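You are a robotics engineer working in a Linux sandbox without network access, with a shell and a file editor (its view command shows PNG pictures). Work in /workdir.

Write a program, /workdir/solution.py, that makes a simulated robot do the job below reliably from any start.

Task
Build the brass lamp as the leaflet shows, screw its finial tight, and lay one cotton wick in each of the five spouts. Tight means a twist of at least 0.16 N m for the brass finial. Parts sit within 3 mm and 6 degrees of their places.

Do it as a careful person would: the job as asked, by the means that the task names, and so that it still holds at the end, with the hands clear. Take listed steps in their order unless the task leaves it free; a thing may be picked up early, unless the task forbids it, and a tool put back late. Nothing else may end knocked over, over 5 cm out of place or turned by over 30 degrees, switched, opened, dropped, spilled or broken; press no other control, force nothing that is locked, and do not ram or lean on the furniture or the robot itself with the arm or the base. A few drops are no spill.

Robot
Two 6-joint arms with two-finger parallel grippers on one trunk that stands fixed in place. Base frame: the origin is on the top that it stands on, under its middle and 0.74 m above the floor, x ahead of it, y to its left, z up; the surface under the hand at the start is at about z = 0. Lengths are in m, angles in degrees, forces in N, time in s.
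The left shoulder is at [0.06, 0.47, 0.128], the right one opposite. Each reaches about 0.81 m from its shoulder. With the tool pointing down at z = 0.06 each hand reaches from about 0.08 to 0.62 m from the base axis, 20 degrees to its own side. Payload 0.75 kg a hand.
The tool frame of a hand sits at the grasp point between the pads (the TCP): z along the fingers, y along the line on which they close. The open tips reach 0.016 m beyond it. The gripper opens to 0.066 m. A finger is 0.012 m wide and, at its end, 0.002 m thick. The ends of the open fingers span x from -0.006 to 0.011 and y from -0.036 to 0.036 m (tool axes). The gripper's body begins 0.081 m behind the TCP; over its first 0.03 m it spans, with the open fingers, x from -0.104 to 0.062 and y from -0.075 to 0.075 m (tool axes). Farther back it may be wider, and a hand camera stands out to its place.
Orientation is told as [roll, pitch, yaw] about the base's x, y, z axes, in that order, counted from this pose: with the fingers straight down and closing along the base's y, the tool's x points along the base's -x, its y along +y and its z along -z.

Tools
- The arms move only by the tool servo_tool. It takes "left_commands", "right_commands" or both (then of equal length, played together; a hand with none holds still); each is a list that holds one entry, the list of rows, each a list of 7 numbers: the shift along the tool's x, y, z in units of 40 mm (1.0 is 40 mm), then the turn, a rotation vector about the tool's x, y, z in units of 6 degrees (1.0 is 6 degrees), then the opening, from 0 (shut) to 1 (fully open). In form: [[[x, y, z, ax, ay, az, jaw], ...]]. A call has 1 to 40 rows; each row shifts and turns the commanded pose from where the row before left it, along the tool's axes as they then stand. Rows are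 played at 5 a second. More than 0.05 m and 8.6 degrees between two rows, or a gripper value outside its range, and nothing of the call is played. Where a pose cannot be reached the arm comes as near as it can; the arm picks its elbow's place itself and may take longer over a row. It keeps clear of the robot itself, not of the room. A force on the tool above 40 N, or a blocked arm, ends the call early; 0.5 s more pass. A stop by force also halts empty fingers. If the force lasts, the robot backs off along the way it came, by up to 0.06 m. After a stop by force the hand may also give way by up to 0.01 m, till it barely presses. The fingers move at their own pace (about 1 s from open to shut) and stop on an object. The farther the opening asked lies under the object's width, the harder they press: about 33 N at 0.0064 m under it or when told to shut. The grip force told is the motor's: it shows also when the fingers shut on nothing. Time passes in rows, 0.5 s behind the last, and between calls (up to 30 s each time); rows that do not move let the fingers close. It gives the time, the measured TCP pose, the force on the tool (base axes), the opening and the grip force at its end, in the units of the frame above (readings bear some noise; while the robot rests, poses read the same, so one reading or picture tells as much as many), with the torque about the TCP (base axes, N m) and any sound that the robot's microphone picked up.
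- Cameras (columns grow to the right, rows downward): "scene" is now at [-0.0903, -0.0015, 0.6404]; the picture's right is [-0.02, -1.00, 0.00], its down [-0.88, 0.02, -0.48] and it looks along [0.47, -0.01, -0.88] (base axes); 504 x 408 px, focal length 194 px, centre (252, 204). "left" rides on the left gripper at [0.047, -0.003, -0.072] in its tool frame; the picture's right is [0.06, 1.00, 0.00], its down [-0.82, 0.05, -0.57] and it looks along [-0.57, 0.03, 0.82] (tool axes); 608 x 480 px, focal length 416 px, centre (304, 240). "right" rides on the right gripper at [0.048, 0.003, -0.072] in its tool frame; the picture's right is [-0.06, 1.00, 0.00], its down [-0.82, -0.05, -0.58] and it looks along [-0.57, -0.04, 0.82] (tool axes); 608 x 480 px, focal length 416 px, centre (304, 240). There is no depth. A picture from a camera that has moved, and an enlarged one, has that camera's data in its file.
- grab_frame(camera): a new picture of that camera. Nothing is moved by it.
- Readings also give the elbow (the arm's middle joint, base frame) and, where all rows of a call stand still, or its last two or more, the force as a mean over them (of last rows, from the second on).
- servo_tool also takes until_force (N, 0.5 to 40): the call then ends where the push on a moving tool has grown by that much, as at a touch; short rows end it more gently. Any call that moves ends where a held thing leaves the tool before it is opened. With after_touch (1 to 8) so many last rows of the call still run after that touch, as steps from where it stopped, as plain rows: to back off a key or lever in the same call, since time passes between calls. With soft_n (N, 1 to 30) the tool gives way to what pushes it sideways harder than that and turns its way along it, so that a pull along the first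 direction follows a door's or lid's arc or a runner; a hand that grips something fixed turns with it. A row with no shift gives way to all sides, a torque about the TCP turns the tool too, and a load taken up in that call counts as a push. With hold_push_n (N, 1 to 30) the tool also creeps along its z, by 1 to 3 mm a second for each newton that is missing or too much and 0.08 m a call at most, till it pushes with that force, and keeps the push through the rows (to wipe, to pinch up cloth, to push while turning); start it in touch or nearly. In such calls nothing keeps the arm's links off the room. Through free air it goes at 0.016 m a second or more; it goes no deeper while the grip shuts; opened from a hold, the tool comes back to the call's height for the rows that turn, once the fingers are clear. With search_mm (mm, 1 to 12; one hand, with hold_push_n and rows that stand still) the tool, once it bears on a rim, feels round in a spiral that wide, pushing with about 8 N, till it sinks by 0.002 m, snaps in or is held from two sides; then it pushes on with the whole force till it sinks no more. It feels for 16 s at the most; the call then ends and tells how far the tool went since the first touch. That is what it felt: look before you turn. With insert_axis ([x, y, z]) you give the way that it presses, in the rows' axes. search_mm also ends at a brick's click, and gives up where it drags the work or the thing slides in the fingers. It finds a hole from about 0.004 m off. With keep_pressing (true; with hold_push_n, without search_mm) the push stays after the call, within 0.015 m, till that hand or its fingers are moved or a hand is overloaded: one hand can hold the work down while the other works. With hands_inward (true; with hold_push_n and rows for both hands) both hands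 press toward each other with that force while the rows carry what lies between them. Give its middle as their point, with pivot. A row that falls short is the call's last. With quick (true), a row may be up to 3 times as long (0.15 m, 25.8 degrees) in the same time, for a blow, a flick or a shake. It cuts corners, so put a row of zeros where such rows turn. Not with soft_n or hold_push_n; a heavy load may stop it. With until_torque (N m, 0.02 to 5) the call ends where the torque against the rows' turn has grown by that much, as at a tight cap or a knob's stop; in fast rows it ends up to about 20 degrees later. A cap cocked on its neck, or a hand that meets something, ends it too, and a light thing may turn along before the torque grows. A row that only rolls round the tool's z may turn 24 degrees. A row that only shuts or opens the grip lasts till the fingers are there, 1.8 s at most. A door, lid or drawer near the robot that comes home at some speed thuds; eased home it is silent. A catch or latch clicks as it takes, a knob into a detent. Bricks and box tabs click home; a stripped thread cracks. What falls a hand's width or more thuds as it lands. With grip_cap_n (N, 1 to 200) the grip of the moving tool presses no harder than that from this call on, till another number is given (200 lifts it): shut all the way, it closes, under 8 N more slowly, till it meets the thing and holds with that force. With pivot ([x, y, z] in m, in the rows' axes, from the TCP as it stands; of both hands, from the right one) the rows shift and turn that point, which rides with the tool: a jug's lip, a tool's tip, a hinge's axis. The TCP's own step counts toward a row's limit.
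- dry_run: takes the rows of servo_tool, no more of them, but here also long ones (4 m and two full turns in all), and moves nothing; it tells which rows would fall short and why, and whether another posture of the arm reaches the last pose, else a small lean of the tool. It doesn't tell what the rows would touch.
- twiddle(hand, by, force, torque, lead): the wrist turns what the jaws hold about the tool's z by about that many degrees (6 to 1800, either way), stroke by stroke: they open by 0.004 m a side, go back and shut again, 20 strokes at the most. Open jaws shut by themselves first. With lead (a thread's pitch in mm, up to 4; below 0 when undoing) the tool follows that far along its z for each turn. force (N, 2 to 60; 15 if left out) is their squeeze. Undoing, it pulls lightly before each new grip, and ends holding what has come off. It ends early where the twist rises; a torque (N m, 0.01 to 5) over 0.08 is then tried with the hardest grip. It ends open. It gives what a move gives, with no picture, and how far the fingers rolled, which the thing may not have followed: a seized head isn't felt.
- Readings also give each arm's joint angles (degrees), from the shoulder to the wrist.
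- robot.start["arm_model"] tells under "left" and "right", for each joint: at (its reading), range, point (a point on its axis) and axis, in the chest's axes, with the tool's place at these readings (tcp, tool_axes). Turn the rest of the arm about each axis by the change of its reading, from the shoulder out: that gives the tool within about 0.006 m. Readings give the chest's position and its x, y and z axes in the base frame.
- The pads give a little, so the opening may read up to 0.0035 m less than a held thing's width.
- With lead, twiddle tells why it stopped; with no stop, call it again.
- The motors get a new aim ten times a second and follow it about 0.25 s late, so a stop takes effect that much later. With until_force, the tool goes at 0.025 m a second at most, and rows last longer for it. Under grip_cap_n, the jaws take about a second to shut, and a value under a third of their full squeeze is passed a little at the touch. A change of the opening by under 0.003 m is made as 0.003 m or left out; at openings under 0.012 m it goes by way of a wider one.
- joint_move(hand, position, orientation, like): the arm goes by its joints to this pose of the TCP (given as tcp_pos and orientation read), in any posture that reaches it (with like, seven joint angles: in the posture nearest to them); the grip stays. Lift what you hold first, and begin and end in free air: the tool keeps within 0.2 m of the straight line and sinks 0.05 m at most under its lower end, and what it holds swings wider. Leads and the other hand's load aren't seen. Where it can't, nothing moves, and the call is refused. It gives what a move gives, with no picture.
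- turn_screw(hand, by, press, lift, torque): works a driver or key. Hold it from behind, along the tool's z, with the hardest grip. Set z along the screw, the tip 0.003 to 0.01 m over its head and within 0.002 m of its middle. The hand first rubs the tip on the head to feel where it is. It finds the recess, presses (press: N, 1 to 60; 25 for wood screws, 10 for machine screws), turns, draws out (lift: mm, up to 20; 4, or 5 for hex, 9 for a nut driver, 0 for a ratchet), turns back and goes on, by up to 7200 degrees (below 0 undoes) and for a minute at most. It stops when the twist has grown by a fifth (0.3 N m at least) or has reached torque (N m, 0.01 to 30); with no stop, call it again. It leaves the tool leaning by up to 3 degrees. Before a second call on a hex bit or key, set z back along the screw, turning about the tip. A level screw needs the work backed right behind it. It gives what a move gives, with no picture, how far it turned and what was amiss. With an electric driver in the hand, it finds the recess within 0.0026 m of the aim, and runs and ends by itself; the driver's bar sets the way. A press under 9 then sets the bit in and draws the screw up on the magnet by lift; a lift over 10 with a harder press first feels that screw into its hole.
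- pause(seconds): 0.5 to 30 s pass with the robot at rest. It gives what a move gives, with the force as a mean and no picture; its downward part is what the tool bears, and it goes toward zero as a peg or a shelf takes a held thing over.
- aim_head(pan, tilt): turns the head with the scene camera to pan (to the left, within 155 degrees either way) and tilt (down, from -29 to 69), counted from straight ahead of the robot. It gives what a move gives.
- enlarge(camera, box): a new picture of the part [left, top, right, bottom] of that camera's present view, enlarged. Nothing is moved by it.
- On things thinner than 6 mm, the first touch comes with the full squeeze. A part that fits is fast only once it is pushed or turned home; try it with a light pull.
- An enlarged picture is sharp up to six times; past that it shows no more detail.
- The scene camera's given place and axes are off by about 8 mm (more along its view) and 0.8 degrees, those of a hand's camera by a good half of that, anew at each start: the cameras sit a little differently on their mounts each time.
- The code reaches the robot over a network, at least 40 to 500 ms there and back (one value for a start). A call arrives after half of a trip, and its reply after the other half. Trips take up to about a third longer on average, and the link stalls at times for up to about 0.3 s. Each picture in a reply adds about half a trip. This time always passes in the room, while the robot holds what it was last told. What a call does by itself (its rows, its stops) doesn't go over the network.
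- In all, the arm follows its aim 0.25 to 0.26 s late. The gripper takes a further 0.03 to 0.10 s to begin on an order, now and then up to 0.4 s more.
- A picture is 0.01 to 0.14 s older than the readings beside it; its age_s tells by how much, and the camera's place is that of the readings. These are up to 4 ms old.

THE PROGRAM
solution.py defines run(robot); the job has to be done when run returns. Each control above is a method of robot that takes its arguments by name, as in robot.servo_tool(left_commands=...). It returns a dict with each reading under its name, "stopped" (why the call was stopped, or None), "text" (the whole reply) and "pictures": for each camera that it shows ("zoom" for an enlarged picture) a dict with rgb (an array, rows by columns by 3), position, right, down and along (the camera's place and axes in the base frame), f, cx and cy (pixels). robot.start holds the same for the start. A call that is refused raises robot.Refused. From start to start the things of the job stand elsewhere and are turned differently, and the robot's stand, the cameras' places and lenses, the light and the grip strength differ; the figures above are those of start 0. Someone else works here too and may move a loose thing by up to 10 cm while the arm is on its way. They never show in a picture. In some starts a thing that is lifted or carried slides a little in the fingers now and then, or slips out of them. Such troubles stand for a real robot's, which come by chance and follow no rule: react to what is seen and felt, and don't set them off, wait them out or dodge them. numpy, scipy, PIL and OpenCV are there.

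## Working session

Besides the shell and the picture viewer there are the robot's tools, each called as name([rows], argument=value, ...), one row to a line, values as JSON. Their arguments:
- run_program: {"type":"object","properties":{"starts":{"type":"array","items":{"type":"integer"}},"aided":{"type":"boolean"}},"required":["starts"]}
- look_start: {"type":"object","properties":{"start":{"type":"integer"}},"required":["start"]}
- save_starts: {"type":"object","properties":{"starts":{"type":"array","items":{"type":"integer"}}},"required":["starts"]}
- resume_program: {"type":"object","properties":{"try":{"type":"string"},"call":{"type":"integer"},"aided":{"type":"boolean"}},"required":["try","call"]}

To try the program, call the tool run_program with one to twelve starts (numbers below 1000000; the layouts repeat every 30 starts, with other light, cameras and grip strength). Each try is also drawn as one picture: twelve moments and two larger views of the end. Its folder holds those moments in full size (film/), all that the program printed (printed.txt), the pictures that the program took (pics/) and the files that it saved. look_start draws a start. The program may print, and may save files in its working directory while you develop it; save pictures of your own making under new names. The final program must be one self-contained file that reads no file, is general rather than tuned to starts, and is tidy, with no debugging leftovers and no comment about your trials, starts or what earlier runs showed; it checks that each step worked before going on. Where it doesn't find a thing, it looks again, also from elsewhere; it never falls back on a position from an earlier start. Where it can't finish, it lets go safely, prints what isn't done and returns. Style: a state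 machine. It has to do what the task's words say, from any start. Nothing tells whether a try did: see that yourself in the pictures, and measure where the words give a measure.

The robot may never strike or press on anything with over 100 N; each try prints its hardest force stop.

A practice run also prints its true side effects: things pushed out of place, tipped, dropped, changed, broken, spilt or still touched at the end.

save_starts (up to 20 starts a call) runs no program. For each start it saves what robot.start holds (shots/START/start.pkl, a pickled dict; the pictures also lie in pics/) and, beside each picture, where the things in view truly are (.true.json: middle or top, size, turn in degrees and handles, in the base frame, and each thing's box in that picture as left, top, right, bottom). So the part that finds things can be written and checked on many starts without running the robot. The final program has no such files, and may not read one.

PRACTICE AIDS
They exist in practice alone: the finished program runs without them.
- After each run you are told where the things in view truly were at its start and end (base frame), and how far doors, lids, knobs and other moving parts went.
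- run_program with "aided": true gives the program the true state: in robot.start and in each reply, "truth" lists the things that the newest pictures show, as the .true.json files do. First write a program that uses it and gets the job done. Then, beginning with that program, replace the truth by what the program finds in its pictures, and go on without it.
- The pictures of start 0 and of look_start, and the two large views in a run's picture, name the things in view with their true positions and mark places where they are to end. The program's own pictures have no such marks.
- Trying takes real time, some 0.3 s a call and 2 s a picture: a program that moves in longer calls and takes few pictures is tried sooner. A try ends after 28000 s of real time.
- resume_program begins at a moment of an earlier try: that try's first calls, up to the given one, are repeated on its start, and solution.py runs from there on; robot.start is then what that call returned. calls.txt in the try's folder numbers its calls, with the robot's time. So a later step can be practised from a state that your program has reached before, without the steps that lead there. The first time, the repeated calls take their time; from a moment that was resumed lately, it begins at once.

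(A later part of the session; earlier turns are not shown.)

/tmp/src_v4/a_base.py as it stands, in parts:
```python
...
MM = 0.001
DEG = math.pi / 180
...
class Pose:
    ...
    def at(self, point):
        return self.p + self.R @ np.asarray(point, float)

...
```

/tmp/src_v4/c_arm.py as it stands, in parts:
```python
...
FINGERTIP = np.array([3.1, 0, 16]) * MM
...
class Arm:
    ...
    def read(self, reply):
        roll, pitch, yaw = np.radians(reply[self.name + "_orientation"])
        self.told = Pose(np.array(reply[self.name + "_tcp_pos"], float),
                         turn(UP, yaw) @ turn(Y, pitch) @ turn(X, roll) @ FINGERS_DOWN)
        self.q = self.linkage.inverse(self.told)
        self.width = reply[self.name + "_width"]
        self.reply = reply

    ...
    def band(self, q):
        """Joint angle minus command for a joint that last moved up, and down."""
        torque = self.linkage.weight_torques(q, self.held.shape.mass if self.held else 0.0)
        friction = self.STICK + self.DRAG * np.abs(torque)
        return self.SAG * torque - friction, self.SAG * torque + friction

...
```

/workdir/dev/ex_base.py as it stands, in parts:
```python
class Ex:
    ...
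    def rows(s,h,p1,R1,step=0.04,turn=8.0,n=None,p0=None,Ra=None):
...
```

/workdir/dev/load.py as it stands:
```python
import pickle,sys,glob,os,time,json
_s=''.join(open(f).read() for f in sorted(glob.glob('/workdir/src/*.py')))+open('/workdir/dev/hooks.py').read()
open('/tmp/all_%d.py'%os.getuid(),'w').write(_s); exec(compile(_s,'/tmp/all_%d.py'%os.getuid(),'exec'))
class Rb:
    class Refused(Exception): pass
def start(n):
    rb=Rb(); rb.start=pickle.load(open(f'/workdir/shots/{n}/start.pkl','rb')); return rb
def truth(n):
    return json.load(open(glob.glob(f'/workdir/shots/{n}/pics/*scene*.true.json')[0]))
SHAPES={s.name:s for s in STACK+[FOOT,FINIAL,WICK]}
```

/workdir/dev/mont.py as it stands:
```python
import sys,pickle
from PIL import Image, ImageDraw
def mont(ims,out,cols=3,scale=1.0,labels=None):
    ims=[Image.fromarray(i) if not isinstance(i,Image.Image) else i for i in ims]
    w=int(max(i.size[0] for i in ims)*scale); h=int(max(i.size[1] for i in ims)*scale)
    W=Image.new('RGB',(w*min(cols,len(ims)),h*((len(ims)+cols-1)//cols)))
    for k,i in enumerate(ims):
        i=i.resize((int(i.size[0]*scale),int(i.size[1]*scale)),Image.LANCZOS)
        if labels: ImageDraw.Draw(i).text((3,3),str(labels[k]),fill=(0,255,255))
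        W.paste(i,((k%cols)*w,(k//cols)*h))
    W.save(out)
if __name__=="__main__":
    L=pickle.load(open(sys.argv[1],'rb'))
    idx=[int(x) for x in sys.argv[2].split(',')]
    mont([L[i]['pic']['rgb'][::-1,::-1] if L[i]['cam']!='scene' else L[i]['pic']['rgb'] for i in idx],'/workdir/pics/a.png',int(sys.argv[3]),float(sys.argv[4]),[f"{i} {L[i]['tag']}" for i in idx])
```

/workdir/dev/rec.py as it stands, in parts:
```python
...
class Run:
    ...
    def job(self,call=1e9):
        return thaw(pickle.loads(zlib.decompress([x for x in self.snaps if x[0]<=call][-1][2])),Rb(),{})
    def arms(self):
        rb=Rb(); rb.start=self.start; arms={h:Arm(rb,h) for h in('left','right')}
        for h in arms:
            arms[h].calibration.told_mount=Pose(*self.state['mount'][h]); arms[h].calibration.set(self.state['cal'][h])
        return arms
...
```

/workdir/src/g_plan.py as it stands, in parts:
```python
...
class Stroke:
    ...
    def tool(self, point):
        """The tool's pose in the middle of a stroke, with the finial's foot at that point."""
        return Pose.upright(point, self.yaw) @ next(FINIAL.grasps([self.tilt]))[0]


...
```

```bash
cd /workdir; cat > dev/t45.py <<'EOF'
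exec(open('/workdir/dev/rec.py').read().split("if __name__")[0])
A=[]
for d in sorted(glob.glob(f'/workdir/runs/{sys.argv[1]}_start*')):
    tag=os.path.basename(d); r=Run(tag); job=r.job()
    for name in ('left','right'):
        arm=job.arms[name]; arm.held=None; ms=[m for m in r.kept if m.get('kind')=='move' and m['arm']==name]; rows=[]
        for a,m in zip(ms,ms[1:]):
            if m['still']==2 and a['learning'] and m['call']-a['call']<=2 and np.abs(m['before']-a['q']).max()<0.05*DEG:
                want=(m['path'][-1]-m['before'])/DEG; got=(m['q']-m['before'])/DEG
                prev=np.sign(a['path'][-1]-(a['path'][-2] if len(a['path'])>1 else a['before']))
                lo,hi=arm.band(m['path'][-1])
                J=np.array([(arm.calibration.tool(m['q']+1e-4*np.eye(6)[k]).at(FINGERTIP)-arm.calibration.tool(m['q']).at(FINGERTIP))/1e-4 for k in range(6)])
                rows.append((want,got,prev,(hi-lo)/2/DEG,J)); A.append((tag,name,want,got,prev,(hi-lo)/2/DEG,J))
        if len(rows)>8:
            W,G,Pv,B,_=map(np.array,zip(*rows)); s=''
            for j in (1,2):
                rev=(np.sign(W[:,j])!=Pv[:,j])&(np.abs(W[:,j])>0.04); same=(np.sign(W[:,j])==Pv[:,j])&(np.abs(W[:,j])>0.04)
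                e=(G-W)[:,j]*np.sign(W[:,j]); s+=' j%d rev n%2d %.2f±%.2f same n%2d %.2f±%.2f |'%(j,rev.sum(),e[rev].mean(),e[rev].std(),same.sum(),e[same].mean(),e[same].std())
            print(tag[4:],name,s)
W,G,Pv,B,J=map(np.array,list(zip(*A))[2:])
small=np.abs(W).max(1)<0.8
for j in range(6):
    for lab,sel in (('rev',np.sign(W[:,j])!=Pv[:,j]),('same',np.sign(W[:,j])==Pv[:,j])):
        sel=sel&small&(np.abs(W[:,j])>0.04); e=((G-W)[:,j]*np.sign(W[:,j]))[sel]; print(j,lab,sel.sum(),'%.2f %.2f'%(e.mean(),e.std()),end=' | ')
    sel=small&(np.abs(W[:,j])<0.02); print('still',sel.sum(),'%.2f'%(G-W)[sel,j].std())
tip=np.einsum('nj,njk->nk',(G-W)*DEG,J)/MM; print('tip err small',tip[small].std(0),'large',tip[~small].std(0))
print(np.corrcoef((G-W)[small].T))
pickle.dump(A,open('/tmp/settles.pkl','wb'))
EOF
OMP_NUM_THREADS=1 python dev/t45.py 016 2>&1 | grep -v -i warn
```

```text
start0 left  j1 rev n 4 -0.04±0.16 same n17 -0.01±0.15 | j2 rev n 6 0.09±0.22 same n15 -0.04±0.23 |
start0 right  j1 rev n69 0.12±0.18 same n32 0.21±0.16 | j2 rev n56 0.08±0.33 same n54 0.10±0.23 |
start1 left  j1 rev n 7 -0.07±0.06 same n26 -0.07±0.15 | j2 rev n 6 0.01±0.08 same n30 -0.38±0.95 |
start1 right  j1 rev n 2 -0.08±0.00 same n 8 0.13±0.18 | j2 rev n 2 -0.25±0.06 same n 8 -0.07±0.34 |
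start13 left  j1 rev n 3 -0.13±0.08 same n19 -0.01±0.16 | j2 rev n 6 0.07±0.27 same n16 -0.05±0.25 |
start13 right  j1 rev n 4 -0.02±0.17 same n12 0.04±0.19 | j2 rev n 5 0.25±0.27 same n12 0.14±0.35 |
start14 left  j1 rev n25 0.04±0.14 same n21 0.11±0.15 | j2 rev n17 0.02±0.15 same n31 0.00±0.23 |
start18 left  j1 rev n 6 0.00±0.20 same n 8 0.16±0.10 | j2 rev n 5 0.15±0.37 same n11 -0.01±0.28 |
start18 right  j1 rev n19 0.01±0.30 same n21 0.10±0.19 | j2 rev n18 -0.01±0.29 same n25 -0.03±0.28 |
start2 left  j1 rev n 4 0.12±0.23 same n15 -0.04±0.08 | j2 rev n 9 0.26±0.19 same n10 0.05±0.16 |
start2 right  j1 rev n 3 0.09±0.03 same n 8 0.03±0.11 | j2 rev n 4 0.20±0.11 same n 9 0.11±0.17 |
start22 left  j1 rev n31 0.04±0.22 same n31 0.08±0.20 | j2 rev n18 0.15±0.39 same n44 0.04±0.31 |
start27 left  j1 rev n 3 -0.10±0.10 same n17 -0.20±0.47 | j2 rev n 3 -0.16±0.07 same n17 -0.03±0.24 |
start3 left  j1 rev n 2 0.29±0.14 same n 7 0.02±0.06 | j2 rev n 1 0.08±0.00 same n 9 0.13±0.23 |
start3 right  j1 rev n22 0.07±0.19 same n19 0.11±0.18 | j2 rev n15 0.01±0.29 same n28 0.00±0.32 |
start4 left  j1 rev n30 0.07±0.19 same n19 0.08±0.20 | j2 rev n20 0.10±0.25 same n33 0.04±0.29 |
start4 right  j1 rev n 7 -0.00±0.50 same n 9 0.02±0.19 | j2 rev n 3 -0.04±0.67 same n13 0.18±0.40 |
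start5 left  j1 rev n13 0.13±0.29 same n15 0.10±0.22 | j2 rev n11 0.06±0.51 same n16 0.02±0.46 |
start5 right  j1 rev n10 0.06±0.18 same n28 -0.07±0.13 | j2 rev n11 0.13±0.20 same n23 0.08±0.28 |
start7 left  j1 rev n 9 -0.02±0.16 same n12 0.03±0.13 | j2 rev n 8 -0.07±0.29 same n12 -0.01±0.18 |
0 rev 97 -0.02 0.10 | 0 same 149 -0.02 0.08 | still 54 0.06
1 rev 222 0.06 0.21 | 1 same 108 0.03 0.18 | still 35 0.18
2 rev 190 0.07 0.31 | 2 same 160 0.09 0.29 | still 15 0.32
3 rev 135 -0.03 0.13 | 3 same 162 0.01 0.16 | still 38 0.13
4 rev 160 0.02 0.21 | 4 same 180 0.09 0.25 | still 23 0.12
5 rev 133 -0.01 0.17 | 5 same 156 0.01 0.16 | still 39 0.15
tip err small [0.6  0.72 1.68] large [1.17 0.92 2.39]
[[ 1.    0.13 -0.03 -0.4   0.03  0.43]
 [ 0.13  1.   -0.49 -0.07  0.39  0.06]
 [-0.03 -0.49  1.    0.01 -0.79 -0.06]
 [-0.4  -0.07  0.01  1.   -0.   -0.34]
 [ 0.03  0.39 -0.79 -0.    1.    0.  ]
 [ 0.43  0.06 -0.06 -0.34  0.    1.  ]]
```

```bash
cd /workdir; grep -B3 -A4 -i "Setback.*\(left the tool\|leaves\|slip\|in the fingers\|held\)" runs/01[0-6]_start*/printed.txt | cut -c1-250 | head -90
```

```text
runs/015_start1/printed.txt-[760  1486] close look [-0.62 -2.24  0.  ] 0.45
runs/015_start1/printed.txt-[764  1494] at grasp [ 0.09 -1.21  5.63]
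runs/015_start1/printed.txt-[765  1496] closed 0.00 6.40 25.80
runs/015_start1/printed.txt:Setback: the wick isn't in the fingers as it should be
runs/015_start1/printed.txt-[765  1496] STATE end
--
runs/015_start13/printed.txt-[326   659] at grasp [1.08 1.35 4.66]
runs/015_start13/printed.txt-[327   660] closed 3.10 4.00 27.90
runs/015_start13/printed.txt-[328   662]    TEXT servo_tool ['stopped in row 5 (right hand): the held thing left the tool; the commanded pose is now the measured one']
runs/015_start13/printed.txt:Setback: the right arm was stopped: stopped in row 5 (right hand): the held thing left the tool; the commanded pose is now the measured one
runs/015_start13/printed.txt-[328   662] STATE recover
runs/015_start13/printed.txt-[332   668] STATE survey
runs/015_start13/printed.txt-[337   675] foot again 0.71 63 [ 0.01  0.15 -0.06]
runs/015_start13/printed.txt-[337   675]    foot [332.73  28.83  28.  ] 0.00 0.00
--
runs/015_start18/printed.txt-[130   268] in hand 0.97 0.96 94 [-0.02  0.8   0.44] [ 0.47  1.15 -0.32] 37.60
runs/015_start18/printed.txt-[130   268] STATE thread
runs/015_start18/printed.txt-[131   271]    TEXT servo_tool ['stopped in row 5 (left hand): the held thing left the tool; the commanded pose is now the measured one']
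runs/015_start18/printed.txt:Setback: the left arm was stopped: stopped in row 5 (left hand): the held thing left the tool; the commanded pose is now the measured one
runs/015_start18/printed.txt-[131   271] STATE recover
runs/015_start18/printed.txt-[135   277] STATE survey
runs/015_start18/printed.txt-[140   284] foot again 0.74 62 [ 0.62 -1.16 -0.1 ]
runs/015_start18/printed.txt-[140   284]    foot [309.95 -67.48  28.  ] 0.00 0.00
--
runs/015_start4/printed.txt-[106   223] close look 0.91 [-1.25 -0.82 -0.61] [ 0.39 -0.32  1.32]
runs/015_start4/printed.txt-[108   227] at grasp [ 0.33 -0.65  0.04]
runs/015_start4/printed.txt-[109   229] closed 0.00 23.14 16.10
runs/015_start4/printed.txt:Setback: the vase piece isn't in the fingers as it should be
runs/015_start4/printed.txt-[109   229] STATE recover
runs/015_start4/printed.txt-[112   233] STATE survey
runs/015_start4/printed.txt-[116   237] foot again 0.73 65 [ 0.03 -0.01 -0.08]
runs/015_start4/printed.txt-[116   237]    foot [257.32  69.52  28.  ] 0.00 0.00
--
runs/015_start4/printed.txt-[154   309] in hand 0.92 0.92 103 [ 0.2  -0.09  0.24] [ 0.29  0.46 -0.17] 39.10
runs/015_start4/printed.txt-[154   309] STATE thread
runs/015_start4/printed.txt-[155   313]    TEXT servo_tool ['stopped in row 4 (left hand): the held thing left the tool; the commanded pose is now the measured one']
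runs/015_start4/printed.txt:Setback: the left arm was stopped: stopped in row 4 (left hand): the held thing left the tool; the commanded pose is now the measured one
runs/015_start4/printed.txt-[155   313] STATE recover
runs/015_start4/printed.txt-[159   318] STATE survey
runs/015_start4/printed.txt-[164   326] foot again 0.72 65 [-0.15 -0.09 -0.08]
runs/015_start4/printed.txt-[164   326]    foot [257.17  69.42  28.  ] 0.00 0.00
--
runs/016_start13/printed.txt-[297   630] in hand 0.92 0.92 41 [ 0.22  0.31 -0.8 ] [-0.02  0.24  0.04] 21.70
runs/016_start13/printed.txt-[297   630] STATE thread
runs/016_start13/printed.txt-[298   637]    TEXT servo_tool ['stopped in row 11 (right hand): the held thing left the tool; the commanded pose is now the measured one']
runs/016_start13/printed.txt:Setback: the right arm was stopped: stopped in row 11 (right hand): the held thing left the tool; the commanded pose is now the measured one
runs/016_start13/printed.txt-[298   637] STATE recover
runs/016_start13/printed.txt-[302   642] STATE survey
runs/016_start13/printed.txt-[307   648] foot again 0.74 63 [ 0.   -0.   -0.09]
runs/016_start13/printed.txt-[307   648]    foot [333.84  26.9   28.  ] 0.00 0.00
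--
runs/016_start18/printed.txt-[142   292] in hand 0.93 0.93 100 [-0.45  0.04  0.13] [ 0.17  0.36 -0.12] 38.40
runs/016_start18/printed.txt-[142   292] STATE thread
runs/016_start18/printed.txt-[143   295]    TEXT servo_tool ['stopped in row 6 (left hand): the held thing left the tool; the commanded pose is now the measured one']
runs/016_start18/printed.txt:Setback: the left arm was stopped: stopped in row 6 (left hand): the held thing left the tool; the commanded pose is now the measured one
runs/016_start18/printed.txt-[143   295] STATE recover
runs/016_start18/printed.txt-[147   300] STATE survey
runs/016_start18/printed.txt-[152   307] foot again 0.70 62 [ 0.22 -0.84 -0.1 ]
runs/016_start18/printed.txt-[152   307]    foot [309.54 -67.11  28.  ] 0.00 0.00
--
runs/016_start5/printed.txt-[237   424]      settle [0.77 0.26 1.77]
runs/016_start5/printed.txt-[238   426]      settle [0.75 0.47 1.16]
runs/016_start5/printed.txt-[239   427] closed 0.00 4.00 16.90
runs/016_start5/printed.txt:Setback: the oil dish isn't in the fingers as it should be
runs/016_start5/printed.txt-[239   427] STATE recover
runs/016_start5/printed.txt-[243   432] STATE survey
runs/016_start5/printed.txt-[248   439] foot again 0.72 63 [-0.07  0.11 -0.07]
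runs/016_start5/printed.txt-[248   439]    foot [382.2  -26.13  28.  ] 0.00 0.00
--
runs/016_start7/printed.txt-[219   441] in hand 0.87 0.87 52 [ 1.15 -2.31 -2.24] [3.2  0.34 1.16] 3.40
runs/016_start7/printed.txt-[219   441] STATE thread
runs/016_start7/printed.txt-[221   449]    TEXT servo_tool ['heard: thud', 'stopped in row 15 (right hand): the held thing left the tool; the commanded pose is now the measured one']
runs/016_start7/printed.txt:Setback: the right arm was stopped: stopped in row 15 (right hand): the held thing left the tool; the commanded pose is now the measured one
runs/016_start7/printed.txt-[221   449] STATE recover
runs/016_start7/printed.txt-[225   455] STATE check_rod
runs/016_start7/printed.txt-[228   463] seated 0.14 118 [ 0.17  0.5  -0.07]
runs/016_start7/printed.txt-[231   470] seated 0.06 127 [ 2.36 -0.75  0.34]
```

```bash
cd /workdir; cat dev/mock.py; cat dev/t14.py | head -40; cat dev/build.py
```

```text
"""Offline stand-in for the robot: exact kinematics, crude pictures, simple gripping. mock.py [fault=..] N ..."""
exec(open('/workdir/dev/t14.py').read().split("if __name__")[0])
BOX=lambda lo,hi: np.array([[x,y,z] for x in(lo[0],hi[0]) for y in(lo[1],hi[1]) for z in(lo[2],hi[2])])
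class Mock:
    class Refused(Exception): pass
    def __init__(s,n,faults=()):
        s.start=start(n).start; s.W=true_world(n); s.time=0; s.faults=faults; s.rng=np.random.default_rng(n); s.tight=False
        s.arms={h:Arm(s,h) for h in('left','right')}; s.lens={c:Picture(d) for c,d in s.start['pictures'].items()}
        for a in s.arms.values(): a.cmd=a.linkage.forward(a.command); a.w=0.066; a.part=None; a.rel=None
        s.depth=None; s.picks=0; s.moment=0; s.sounds=[]
        for sh in SEATS:
            if not any(p.shape is sh for p in s.W.loose):
                spots,_=free_spots(s.W,Part(sh,ORIGIN),None); s.W.loose.append(Part(sh,Pose.upright(spots[-1]))); print('  (mock put',sh.name,')')
    def parts(s): return s.W.loose+s.W.built+[a.part for a in s.arms.values() if a.part]
    def reply(s,stopped=None):
        r=dict(stopped=stopped,text='',time=s.time,pictures={})
        for h,a in s.arms.items():
            T=a.linkage.forward(a.q); R=T.R@FINGERS_DOWN
            r[h+'_tcp_pos']=T.p.round(4).tolist(); r[h+'_orientation']=np.degrees([math.atan2(R[2,1],R[2,2]),-math.asin(R[2,0]),math.atan2(R[1,0],R[0,0])]).round(1).tolist()
            r[h+'_width']=a.w; r[h+'_grip_force']=25. if a.part else 0.; r[h+'_contact_force']=[0,0,0]; r[h+'_moment']=[0,0,s.moment if a.part else 0]
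        return r
    def go(s,a):
        c=a.linkage.inverse(a.cmd.shifted(getattr(a,'noise',0))); assert np.isfinite(c).all(),'out of reach'
        lo,hi=a.band(c); a.q=np.clip(a.q,c+lo,c+hi); W=s.W
        if not a.part: return
        T=a.linkage.forward(a.q); p=a.part; new=T@a.rel; sh=p.shape; off=norm(flat(new.p-W.rod(0))); floor=None; stop=None
        if sh is FINIAL and (s.depth is not None or off<1.5*MM and new.p[2]<THREAD_START):
            d=rotation_vector(new.R@p.pose.R.T)[2]; s.depth=(s.depth or 0)-d/2/math.pi*PITCH; s.moment=0.05
            if s.depth>THREAD_START-SEATS[FINIAL]: s.depth=THREAD_START-SEATS[FINIAL]; s.tight=True; s.moment=0.2
            floor=THREAD_START-max(s.depth,0)
            if s.depth<=0.03*MM and new.p[2]>THREAD_START or s.depth<0: s.depth=None; floor=max(THREAD_START,new.p[2])
            a.q=a.linkage.inverse(T.shifted((floor-new.p[2])*UP))
        elif sh is not WICK and 1.2*MM<off<sh.profile[0,0] and p.pose.p[2]>ROD_TOP-1*MM>new.p[2]-1*MM:
            a.q=a.linkage.inverse(T.shifted((ROD_TOP-new.p[2])*UP))
        p.pose=a.linkage.forward(a.q)@a.rel
        return stop
    def release(s,a):
        p,W=a.part,s.W; a.part=None; off=norm(flat(p.pose.p-W.rod(0))); up=lambda z:Pose(W.rod(z),swing(p.pose.axis,UP*np.sign(p.pose.axis[2]))@p.pose.R)
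        if p.shape is FINIAL and s.depth is not None: p.pose=up(THREAD_START-s.depth); W.built.append(p)
        elif p.shape is WICK and W.placed(DISH) and norm(flat(p.middle-W.rod(0)))<0.07:
            sl='slide' in s.faults and s.rng.random()<.4; print('  (mock wick slides)') if sl else 0; p.pose=p.pose.shifted(-2*MM*UP-(4*MM*p.pose.axis if sl else 0)); W.built.append(p); seats=W.placed(DISH).pose@WICK_SEATS; k=np.argmin(norm(seats.at(WICK.middle)-p.middle)); print('  (mock wick miss',(p.middle-seats[k].at(WICK.middle))/MM,')')
        elif p.shape is not WICK and abs(p.pose.axis[2])>0.9 and norm(flat(p.middle-W.rod(0)))<3*MM and p.middle[2]-p.shape.height/2<ROD_TOP:
            p.pose=Pose(W.rod(SEATS[p.shape]),p.pose.R if p.pose.axis[2]>0 else p.pose.R@turn(X,math.pi)); p.pose=up(SEATS[p.shape]); W.built.append(p)
        else:
            if norm(flat(p.middle-W.rod(0)))<0.09: p.pose=p.pose.shifted(flat(free_spots(W,p,None)[0][0]-p.middle))
            tilt=angle_between(p.pose.axis,UP); rests=np.concatenate([p.shape.rests,math.pi-p.shape.rests]) if p.shape.reversible else p.shape.rests
            t=rests[np.argmin(abs(rests-tilt))]; ax=math.cos(t)*UP+math.sin(t)*unit(flat(p.pose.axis)+1e-9); R=swing(p.pose.axis,ax)@p.pose.R
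            p.pose=W.rested(p.shape,Pose(p.middle-R@p.shape.middle,R)); W.loose.append(p)
    def jaw(s,a,w):
        if a.part:
            if w>a.w: s.release(a); a.w=w
            return
        T=a.linkage.forward(a.q)
        if w<a.w:
            ys=np.arange(-a.w/2,a.w/2,0.25*MM)
            for p in s.W.loose+[b for b in s.W.built if b.shape in(FINIAL,WICK)]:
                ins=np.array([p.shape.distance(p.pose.inverse().apply(T.apply(np.array([3.1*MM,0,z*MM])+np.outer(ys,Y))))<=0 for z in(15,13,11,9,7)]).any(0)
                if ins.sum()>3 and np.ptp(ys[ins])>w:
                    a.w=np.ptp(ys[ins])-0.3*MM; a.part=p; (s.W.loose if p in s.W.loose else s.W.built).remove(p)
                    p.pose=p.pose.shifted(-(ys[ins].max()+ys[ins].min())/2*flat(T.R[:,1])); a.rel=T.inverse()@p.pose; s.picks+=1; s.rows=0; return
        a.w=w
    def servo_tool(s,left_commands=None,right_commands=None,quick=False,**o):
        a=s.arms['left' if left_commands else 'right']; rows=np.array((left_commands or right_commands)[0]); s.time+=0.7
        noise=s.rng.normal(size=3)*0.6*MM
        assert 1<=len(rows)<=40 and np.isfinite(rows).all()
        for r in rows:
            assert norm(r[:3])*0.04<0.05*(3 if quick else 1) and norm(r[3:6])*6<8.6*(3 if quick else 1) and 0<=r[6]<=1
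            a.cmd=a.cmd@Pose(r[:3]*0.04,rotation(r[3:6]*6*DEG)); a.noise=noise; stop=s.go(a); s.jaw(a,r[6]*0.066); s.time+=0.2
            if a.part:
                s.rows+=1
                if ('drop%d'%s.picks) in s.faults and s.rows==14: s.release(a); a.w=0; print('  (mock drop)'); return s.reply('the held thing left the tool')
            T=a.linkage.forward(a.q); gap=s.W.gaps(moved_balls(T,hand_balls(a.w))).min(-1)
            if gap.min()<-2.5*MM: print('  (mock touch',a.name,gap/MM,')')
            if stop and 'until_torque' in o: a.cmd=T; return s.reply(stop)
        return s.reply()
    def joint_move(s,hand,position,orientation,like):
        a=s.arms[hand]; r,p,y=np.radians(orientation); a.cmd=Pose(np.array(position),turn(UP,y)@turn(Y,p)@turn(X,r)@FINGERS_DOWN); s.go(a); s.time+=1.5; return s.reply()
    def pause(s,seconds): s.time+=seconds; return s.reply()
    def aim_head(s,pan,tilt): return s.reply()
    def grab_frame(s,camera): return s.enlarge(camera,None)
    def enlarge(s,camera,box):
        L=s.lens[camera]; a=s.arms.get(camera); pose=a.linkage.forward(a.q)@a.calibration.told_mount if a else L.told
        b=box or [0,0,*L.size]; k=L.size[0]/(b[2]-b[0]); size=(L.size[0],int(round((b[3]-b[1])*k))); c=(L.centre+0.5-b[:2])*k
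        d=dict(rgb=np.zeros((size[1]*2,size[0]*2,3),np.uint8),position=pose.p,right=pose.R[:,0],down=pose.R[:,1],along=pose.R[:,2],f=L.f*k*2,cx=c[0]*2,cy=c[1]*2)
        pic=Picture(d); im=np.zeros_like(d['rgb']); im[:]=(215,205,175); W=s.W
        def fill(pts,col):
            if pic.local(pts)[:,2].min()>0.004: cv2.fillConvexPoly(im,cv2.convexHull(np.int32(np.clip(pic.project(pts),-2e4,2e4)*8)),col,shift=3)
        for x in np.arange(-0.14,0.139,0.04):
            for y in np.arange(-0.29,0.289,0.058): fill(W.board.apply(BOX((max(x-1e-3,-.1392),max(y-1e-3,-.2892),0.001),(min(x+.04,.1392),min(y+.058,.2892),0.011))),(125,62,50))
        for x in(-1,1): fill(W.board.apply(W.rails+x*RAIL_OFFSET*X+BOX((-.003,-.09,.012),(.003,.09,.02))),(70,40,30))
        items=[]; T=W.foot.pose
        for p in [W.foot]+s.parts():
            for i,l in enumerate(p.shape.lumps()):
                g=(1-0.12*(i%2))*{SLEEVE:.62,FINIAL:.7}.get(p.shape,1); pts=p.pose.apply(l); items.append((pts,(235,232,220) if p.shape is WICK else (200*g,160*g,60*g),-0.03 if p.shape is WICK and p in W.built else -0.04 if p.shape in (SLEEVE,FINIAL) and p in W.built and len(W.built)>9 else 0))
            if p.shape is not WICK and p is not W.foot:
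                for z,r,sg in((0,p.shape.holes[0],-1),(p.shape.floor,p.shape.holes[1],1)):
                    if r and sg*(p.pose.inverse().at(pose.p)[2]-z)>0: items.append((p.pose.apply(r*heading(np.arange(16)*math.pi/8)+z*UP),(40,30,12),-0.02 if p not in W.built else 0))
        top=max([0.044]+[p.pose.p[2]+p.shape.floor for p in W.built if p.shape is not WICK])
        for z in np.arange(top,ROD_TOP-1e-4,0.002):
            if not any(p.shape is not WICK and p.shape.distance(p.pose.inverse().at(W.rod(z+0.001)))<=0 for p in s.parts()):
                r=THREAD_RADIUS if z>ROD_TOP-THREAD_LENGTH else ROD_RADIUS; ring=r*heading(np.arange(16)*math.pi/8)
                items.append((np.vstack([ring+W.rod(z),ring+W.rod(min(z+.002,ROD_TOP))]),(130,100,35),-0.03))
        for b in s.arms.values():
            for side in(-1,1):
                f=np.vstack([FINGER,FINGER[[0,4]]*[1,0,1]+[0,.012,0]]); items.append((b.linkage.forward(b.q).apply((f+[0,b.w/2,0])*[1,side,1]),(25,25,28),-0.008))
        for it in sorted(items,key=lambda it:-norm(it[0].mean(0)-pose.p)-(it[2] if len(it)>2 else 0)): fill(it[0],it[1])
        d.update(rgb=cv2.resize(im,size,interpolation=cv2.INTER_AREA),f=L.f*k,cx=c[0],cy=c[1]); s.last=d['rgb']; s.time+=0.2
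        if os.environ.get('PICS'): cv2.imwrite('/tmp/mock/%03d.png'%CLOCK[0].calls,d['rgb'][...,::-1])
        return dict(stopped=None,text='',pictures={'zoom' if box else camera:d})
if __name__=='__main__':
    os.makedirs('/tmp/mock',exist_ok=True); os.chdir('/tmp/mock')
    for extra in [a for a in sys.argv[1:] if a.endswith('.py')]: exec(open('/workdir/'+extra).read())
    for n in [int(a) for a in sys.argv[1:] if a.isdigit()]:
        m=Mock(n,sys.argv[1:]); t0=time.time(); KEPT.clear(); SNAPS.clear(); run(m)
        print('RESULT',n,'built',len(m.W.built),'tight',m.tight,'loose',[p.shape.name for p in m.W.loose],'time %.0f cpu %.0f calls %d'%(m.time,time.time()-t0,CLOCK[0].calls),flush=True)
exec(open('/workdir/dev/load.py').read())
def true_world(n):
    T=truth(n)['things']; b=[t for t in T if 'board' in t['name']]; f=[t for t in T if 'foot' in t['name']][0]['centre']
    W=World(Pose.upright([*(b[0]['centre'][:2] if b else (f[0]-.025,f[1])),0.])); W.rails=np.array([-0.085,-0.175,0])
    W.foot=Part(FOOT,Pose.upright([f[0],f[1],0.012]))
    for t in T:
        s=[s for s in SEATS if s.name in t['name']]
        if s:
            s=s[0]; tilt=t['tilt']*DEG; yaw=t['yaw']*DEG-math.pi/2
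            if s is LARGE_COLLAR and tilt>0.1: yaw=math.pi
            R=turn(UP,yaw)@turn(Y,tilt); W.loose.append(Part(s,W.rested(s,Pose(np.array(t['centre'])-R@s.middle,R))))
    for k in range(5): W.loose.append(Part(WICK,Pose.along(W.board.at([-0.085-0.026,-0.105-0.035*k,0.0232]),X)))
    return W
if __name__=='__main__':
  for n in map(int,sys.argv[1:]):
    W=true_world(n); rb=start(n); arms=[Arm(rb,h) for h in('left','right')]; print('start',n,W.foot.pose.p)
    t0=time.time(); print('  cal',[len(plan_calibration(W,a)) for a in arms],time.time()-t0)
    for s in STACK+[FINIAL]:
        part=[p for p in W.loose if p.shape is s]
        if part:
          part=part[0]; t0=time.time()
          for pl in (plan_threading,plan_standing,plan_laying)[s is FINIAL:]:
            P=pl(W,arms,part)
            if P: break
          if P: print('  %-13s %-14s %-5s cost %.1f tilt %3.0f slide %3.0f'%(s.name,pl.__name__,P.arm.name,P.cost,angle_between(P.grip.axis,-UP)/DEG,(P.goal.p[2]-SEATS[s])/MM),np.round(np.degrees(P.arm.joints(part.pose@P.grip))),np.round(np.degrees(P.arm.joints(P.goal@P.grip))),'%.1fs'%(time.time()-t0))
          else: print('  ',s.name,'NONE')
          W.loose.remove(part)
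        W.built.append(Part(s,Pose.upright(W.rod(SEATS[s]))))
"""build.py [final] [extra.py ...] [RUN@CALL[@state]]"""
import glob,sys,pickle,base64
s=''.join(open(f).read() for f in sorted(glob.glob('/workdir/src/*.py')))
if 'final' in sys.argv:
    s=''.join(l for l in s.splitlines(True) if not l.rstrip().endswith('# dev'))
else:
    s+=open('/workdir/dev/hooks.py').read()
    for extra in sys.argv[1:]:
        if '@' in extra:
            tag,call,*state=extra.split('@'); d=glob.glob(f'/workdir/runs/{tag}*')[0]
            snaps=pickle.load(open(d+'/rec.pkl','rb'))['snaps']
            c,label,data=[x for x in snaps if x[0]==int(call)][-1]
            label=state[0] if state else label
            s+=f'\nRESUME = {(c,label,base64.b64encode(data).decode())!r}\n'; print('resume',d,c,label)
        else: s+='\n'+open(extra).read()
compile(s,'solution.py','exec'); open('/workdir/solution.py','w').write(s); print(len(s.splitlines()),'lines')
```

```bash
cd /workdir && wc -l src/*.py && cat src/a_base.py src/b_picture.py
```

```text
   151 src/a_base.py
   247 src/b_picture.py
   308 src/c_arm.py
   254 src/d_shapes.py
   190 src/e_world.py
   228 src/f_find.py
   318 src/g_plan.py
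   135 src/h_rig.py
   769 src/i_job.py
  2600 total
"""Builds the brass lamp: stem pieces, oil dish, sleeve, finial and five wicks.

The work board defines the frame in which everything is planned. Each arm calibrates
itself against the board's edges and its own fingers, parts are located by fitting their
outlines to pictures, and a state machine (class Job) runs and checks the leaflet's steps.
Lengths are in metres and angles in radians unless a name says otherwise.
"""
import math
from dataclasses import dataclass

import cv2
import numpy as np
from scipy import ndimage
from scipy.optimize import least_squares
from scipy.sparse.csgraph import dijkstra

MM = 0.001
DEG = math.pi / 180
X, Y, UP = np.eye(3)


class Setback(Exception):
    """A step did not work out; the state machine looks again and retries."""


class Stopped(Setback):
    """The robot has ended a move early."""


# ---------------------------------------------------------------------------- geometry

def norm(v):
    return np.linalg.norm(v, axis=-1)


def unit(v):
    v = np.asarray(v, float)
    return v / np.maximum(norm(v), 1e-12)[..., None]


def flat(v):
    return np.asarray(v, float) * [1, 1, 0]


def wrap(angle):
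    return (angle + math.pi) % (2 * math.pi) - math.pi


def heading(angle):
    return np.stack([np.cos(angle), np.sin(angle), np.zeros_like(angle, float)], -1)


def angle_between(a, b):
    return np.arccos(np.clip(np.sum(unit(a) * unit(b), -1), -1, 1))


def rotation(vector):
    """Rotation matrices for rotation vectors."""
    vector = np.asarray(vector, float)
    angle = norm(vector)[..., None, None]
    k = np.cross(np.eye(3), unit(vector)[..., None, :])
    return np.eye(3) + np.sin(angle) * k + (1 - np.cos(angle)) * k @ k


def turn(axis, angle):
    return rotation(np.multiply.outer(angle, axis))


def rotation_vector(R):
    """Inverse of rotation(), for angles short of a half turn."""
    skew = np.stack([R[..., 2, 1] - R[..., 1, 2], R[..., 0, 2] - R[..., 2, 0],
                     R[..., 1, 0] - R[..., 0, 1]], -1) / 2
    cosine = (np.trace(R, axis1=-2, axis2=-1) - 1) / 2
    return unit(skew) * np.arctan2(norm(skew), cosine)[..., None]


def swing(a, b):
    """The shortest rotation that takes direction a to direction b."""
    axis = np.cross(a, b)
    if norm(axis) < 1e-9:
        axis = np.cross(a, X if abs(a[0]) < 0.9 else Y)
    return rotation(unit(axis) * angle_between(a, b))


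@dataclass
class Pose:
    """A position and an orientation, or stacks of them."""
    p: np.ndarray
    R: np.ndarray

    def __matmul__(self, other):
        return Pose(self.p + (self.R @ other.p[..., None])[..., 0], self.R @ other.R)

    def __getitem__(self, index):
        return Pose(self.p[index], self.R[index])

    @property
    def axis(self):
        return self.R[..., 2]

    def inverse(self):
        back = np.swapaxes(self.R, -1, -2)
        return Pose(-(back @ self.p[..., None])[..., 0], back)

    def apply(self, points):
        return points @ np.swapaxes(self.R, -1, -2) + self.p[..., None, :]

    def at(self, point):
        return self.p + self.R @ np.asarray(point, float)

    def shifted(self, shift):
        return Pose(self.p + shift, self.R)

    def nudged(self, twist):
        """Shifted by twist[:3] and turned about its own origin by twist[3:]."""
        return Pose(self.p + twist[..., :3], rotation(twist[..., 3:]) @ self.R)

    def minus(self, other):
        """The twist that nudges other onto this pose."""
        spin = rotation_vector(self.R @ np.swapaxes(other.R, -1, -2))
        return np.concatenate([self.p - other.p, spin], -1)

    def flattened(self):
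        """As a plain list of poses, whatever the shape of the stack."""
        shape = np.broadcast_shapes(self.p.shape[:-1], self.R.shape[:-2])
        return Pose(np.broadcast_to(self.p, shape + (3,)).reshape(-1, 3),
                    np.broadcast_to(self.R, shape + (3, 3)).reshape(-1, 3, 3))

    @staticmethod
    def stack(poses):
        return Pose(np.array([pose.p for pose in poses]), np.array([pose.R for pose in poses]))

    @staticmethod
    def upright(point, yaw=0.0):
        return Pose(point + np.zeros(np.shape(yaw) + (3,)), turn(UP, yaw))

    @staticmethod
    def along(point, axis):
        return Pose(np.asarray(point, float),
                    turn(UP, math.atan2(axis[1], axis[0])) @ turn(Y, angle_between(axis, UP)))


ORIGIN = Pose(np.zeros(3), np.eye(3))
FINGERS_DOWN = np.diag([-1.0, 1.0, -1.0])


def tool_axes(yaw, tilt=0.0):
    """Fingers down, then swung by tilt to point toward the heading yaw."""
    return turn(UP, yaw) @ turn(Y, -np.asarray(tilt)) @ FINGERS_DOWN


# ---------------------------------------------------------------------------- pictures

def ramp(value, low, high):
    return np.clip((value - low) / (high - low), 0, 1)


def redness(rgb):
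    return np.log((rgb[..., 0] + 6) / (rgb[..., 1] + 6))


def yellowness(rgb):
    return np.log((rgb[..., 1] + 6) / (rgb[..., 2] + 6))


def is_brass(rgb):
    return ramp(yellowness(rgb), 0.3, 0.5)


def is_board(rgb):
    return ramp(redness(rgb), 0.26, 0.38) * ramp(yellowness(rgb), 0.45, 0.33)


def is_pale(rgb):
    return (ramp(rgb[..., 1], 45, 70) * ramp(redness(rgb), 0.3, 0.2)
            * ramp(yellowness(rgb), 0.5, 0.38))


def is_grey(rgb):
    return ramp(rgb[..., 1], 25, 45) * ramp(redness(rgb), 0.25, 0.15) * ramp(yellowness(rgb), 0.42, 0.25)


def cotton_edge(inner, outer):
    return is_grey(inner) * (1 - 0.8 * is_grey(outer))


def board_edge(inner, outer):
    return is_board(inner) * is_pale(outer)


def finger_edge(inner, outer):
    inner, outer = inner.max(-1), outer.max(-1)
    return ramp(inner, 75, 55) * ramp(outer - inner, 15, 35)


def brass_edge(inner, outer):
    return (0.1 + 0.9 * is_brass(inner)) * (1 - 0.85 * is_brass(outer))


def stacked_edge(inner, outer):
    """The edge of a brass part that may have other brass behind it."""
    return (0.1 + 0.9 * is_brass(inner)) * (1 - 0.5 * is_brass(outer))


def shiny_edge(inner, outer):
    """The edge of brass that may be white with glare."""
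    return (0.1 + 0.9 * np.maximum(is_brass(inner), ramp(inner[..., 1], 195, 220))) * (1 - 0.6 * is_brass(outer))


def wall_top_edge(inner, outer):
    return is_brass(inner) * ramp(outer[..., 1] / (inner[..., 1] + 4), 1.1, 1.4)


def wall_foot_edge(inner, outer):
    return wall_top_edge(outer, inner)


def hole_edge(inner, outer):
    return ramp(outer[..., 1] / (inner[..., 1] + 4), 1.2, 1.8) * ramp(yellowness(outer), 0.1, 0.3)


class Picture:
    """An image with its lens data and the camera's pose (axes: right, down, along)."""

    def __init__(self, data):
        self.rgb = cv2.GaussianBlur(np.asarray(data["rgb"], np.float32), (0, 0), 0.7)
        self.size = np.array(self.rgb.shape[1::-1])
        self.f = data["f"]
        self.centre = np.array([data["cx"], data["cy"]]) - 0.5
        u, _, v = np.linalg.svd(np.column_stack([data["right"], data["down"], data["along"]]))
        self.told = Pose(np.array(data["position"], float), u @ v)
        self.pose = self.told

    def local(self, points):
        return (points - self.pose.p) @ self.pose.R

    def project(self, points):
        c = self.local(points)
        return self.centre + self.f * c[..., :2] / np.maximum(c[..., 2:], 1e-3)

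    def ray(self, pixels):
        xy = (np.asarray(pixels, float) - self.centre) / self.f
        return unit(np.concatenate([xy, np.ones_like(xy[..., :1])], -1)) @ self.pose.R.T

    def on_level(self, pixels, z):
        """Where the rays through these pixels meet the height z."""
        ray = self.ray(pixels)
        return self.pose.p + ray * (z - self.pose.p[2]) / np.minimum(ray[..., 2:], -1e-3)

    def shows(self, points, margin=3):
        pixels = self.project(points)
        return np.all((pixels > margin) & (pixels < self.size - 1 - margin), -1)

    def scale(self, point):
        """Pixels per metre at that point."""
        return self.f / max(self.local(point)[2], 0.01)

    def sample(self, pixels):
        grid = np.asarray(pixels, np.float32)
        grid = grid.reshape(len(grid), -1, 2)
        colours = cv2.remap(self.rgb, grid[..., 0], grid[..., 1], cv2.INTER_LINEAR,
                            borderMode=cv2.BORDER_REPLICATE)
        return colours.reshape(np.shape(pixels)[:-1] + (3,))

    def across(self, points, normals):
        """Image directions across an outline, and pixels gained that way per metre moved."""
        c = self.local(points)
        direction = unit((normals @ self.pose.R)[:, :2])
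        lean = -np.sum(direction * c[:, :2], -1, keepdims=True) / c[:, 2:]
        return direction, self.f / c[:, 2:] * np.hstack([direction, lean]) @ self.pose.R.T

    def edges(self, points, normals, judge, reach):
        """Offsets (pixels, outward) of the best colour step near each outline point."""
        steps = np.arange(-math.ceil(reach) - 3, math.ceil(reach) + 3.1, 0.5)
        direction, _ = self.across(points, normals)
        pixels = self.project(points)[:, None] + direction[:, None] * steps[:, None]
        strip = self.sample(pixels)
        logs = np.log(strip + 12)
        score = (np.minimum(norm(logs[:, 8:-4] - logs[:, 4:-8]), 1.5)
                 * judge(strip[:, 1:-11], strip[:, 11:-1])
                 * np.all((pixels[:, 6:-6] > 3) & (pixels[:, 6:-6] < self.size - 4), -1))
        best = np.argmax(score * (1 - 0.4 * (steps[6:-6] / (reach + 1)) ** 2), 1)
        rows = np.arange(len(points))[:, None]
        window = best[:, None] + np.arange(1, 12)
        colours = strip[rows, window]
        slope = np.sum(np.diff(colours, axis=1) * unit(colours[:, 8] - colours[:, 2])[:, None], -1)
        slope = np.maximum(slope - 0.35 * slope.max(1, keepdims=True), 1e-6)
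        offset = np.sum(slope * (steps[window[:, :-1]] + 0.25), 1) / slope.sum(1)
        return offset, ramp(score[rows[:, 0], best], 0.06, 0.25)


def sight_normals(eye, points, tangents, outward):
    """Outward normals of the planes through the eye and each piece of an edge."""
    normals = unit(np.cross(points - eye, tangents))
    return normals * np.sign(np.sum(normals * outward, -1, keepdims=True) + 1e-12)


@dataclass
class Fit:
    """A fitted pose, with the information that the pictures gave and how well they agree."""
    pose: Pose
    information: np.ndarray
    pull: np.ndarray
    support: float
    count: int


def fit_outline(outline, pictures, pose, prior, reaches, anchor=None, trust=40):
    """Moves a model until its outline lies on the pictures' edges.

    outline(picture, pose) yields (points, normals, judge) groups. prior is a 6x6
    information matrix that ties the pose to anchor. reaches are the search widths, in
    pixels, of the successive rounds. A group counts as at most trust independent points.
    """
    anchor = anchor or pose
    for reach in reaches:
        slopes, offsets, weights, found = [np.zeros((0, 6))], [[]], [[]], [[]]
        for picture in pictures:
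            for points, normals, judge in outline(picture, pose):
                seen = picture.shows(points)
                if seen.any():
                    points, normals = points[seen], normals[seen]
                    offset, strength = picture.edges(points, normals, judge, reach)
                    gain = picture.across(points, normals)[1]
                    slopes.append(np.hstack([gain, np.cross(points - pose.p, gain)]))
                    offsets.append(offset)
                    weights.append(strength * min(1, trust / len(points)) / 0.7 ** 2)
                    found.append(strength)
        slopes, offsets, weights, found = map(np.concatenate, (slopes, offsets, weights, found))
        drift, step = anchor.minus(pose), np.zeros(6)
        for width in np.geomspace(reach, max(0.8, reach / 5), 5):
            agreed = weights / (1 + ((offsets - slopes @ step) / width) ** 2) ** 2
            information = slopes.T @ (agreed[:, None] * slopes)
            step = np.linalg.solve(information + prior,
                                   slopes.T @ (agreed * offsets) + prior @ drift)
        pose = pose.nudged(step)
    misses = offsets - slopes @ step
    close = found * ramp(np.abs(misses), 2.2, 1.0)
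    return Fit(pose, information, slopes.T @ (agreed * misses),
               float(close.sum() / max(len(close), 1)), len(close))


def spread(shift, tilt):
    """A prior with these standard deviations of position and orientation."""
    return np.diag(np.concatenate([np.ones(3) / shift, np.ones(3) / tilt]) ** 2)


# ---------------------------------------------------------------------------- the board

BOARD_HALF = np.array([0.14, 0.29])
BOARD_TOP, BOARD_ROUNDING = 0.012, 0.0035
RAIL_TOP, RAIL_OFFSET, RAIL_HALF = 0.02, 0.017, np.array([0.003, 0.09, 0.02])


def board_outline(picture, board):
    eye = board.inverse().at(picture.pose.p)
    for side in (X, -X, Y, -Y):
        along = np.cross(UP, side)
        depth, length = abs(side[:2] @ BOARD_HALF), abs(along[:2] @ BOARD_HALF)
        height = BOARD_ROUNDING if eye @ side > depth else BOARD_TOP - BOARD_ROUNDING
        points = (side * (depth - BOARD_ROUNDING) + UP * height
                  + np.outer(np.arange(-length + 0.01, length - 0.005, 0.006), along))
        points = points[unit(eye - points)[:, 2] > 0.36]
        normals = sight_normals(eye, points, along, side)
        yield board.apply(points + BOARD_ROUNDING * normals), normals @ board.R.T, board_edge


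def find_board(picture):
    """The board's pose from the largest red area, or None."""
    red = ndimage.binary_opening(is_board(picture.rgb) > 0.5)
    rows, columns = np.nonzero(red)
    points = picture.on_level(np.column_stack([columns, rows]), BOARD_TOP)
    red[rows, columns] = norm(points - [0.3, 0, 0]) < 0.55
    labels, count = ndimage.label(red)
    if count == 0:
        return None
    rows, columns = np.nonzero(labels == np.argmax(np.bincount(labels.ravel())[1:]) + 1)
    points = picture.on_level(np.column_stack([columns, rows]), BOARD_TOP)[:, :2]
    middle, sides, angle = cv2.minAreaRect(points.astype(np.float32))
    if np.abs(np.sort(sides) - 2 * BOARD_HALF).max() > 0.06:
        return None
    angle = angle * DEG + (math.pi / 2 if sides[0] > sides[1] else 0)
    return Pose.upright([*middle, 0], wrap(2 * angle) / 2)


def sight_board(picture, board, doubt, reaches):
    """Fits the board in a picture; doubt is that of the camera's place and direction."""
    about_camera = Pose(picture.pose.p, np.eye(3))
    offset = about_camera.inverse() @ board
    return fit_outline(lambda picture, pose: board_outline(picture, pose @ offset), [picture],
                       about_camera, spread(*doubt), reaches, trust=12)


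def corrected_camera(picture, fit):
    """The camera pose at which the fitted model would be where it truly is."""
    return Pose(picture.pose.p, np.eye(3)) @ fit.pose.inverse() @ picture.pose
```

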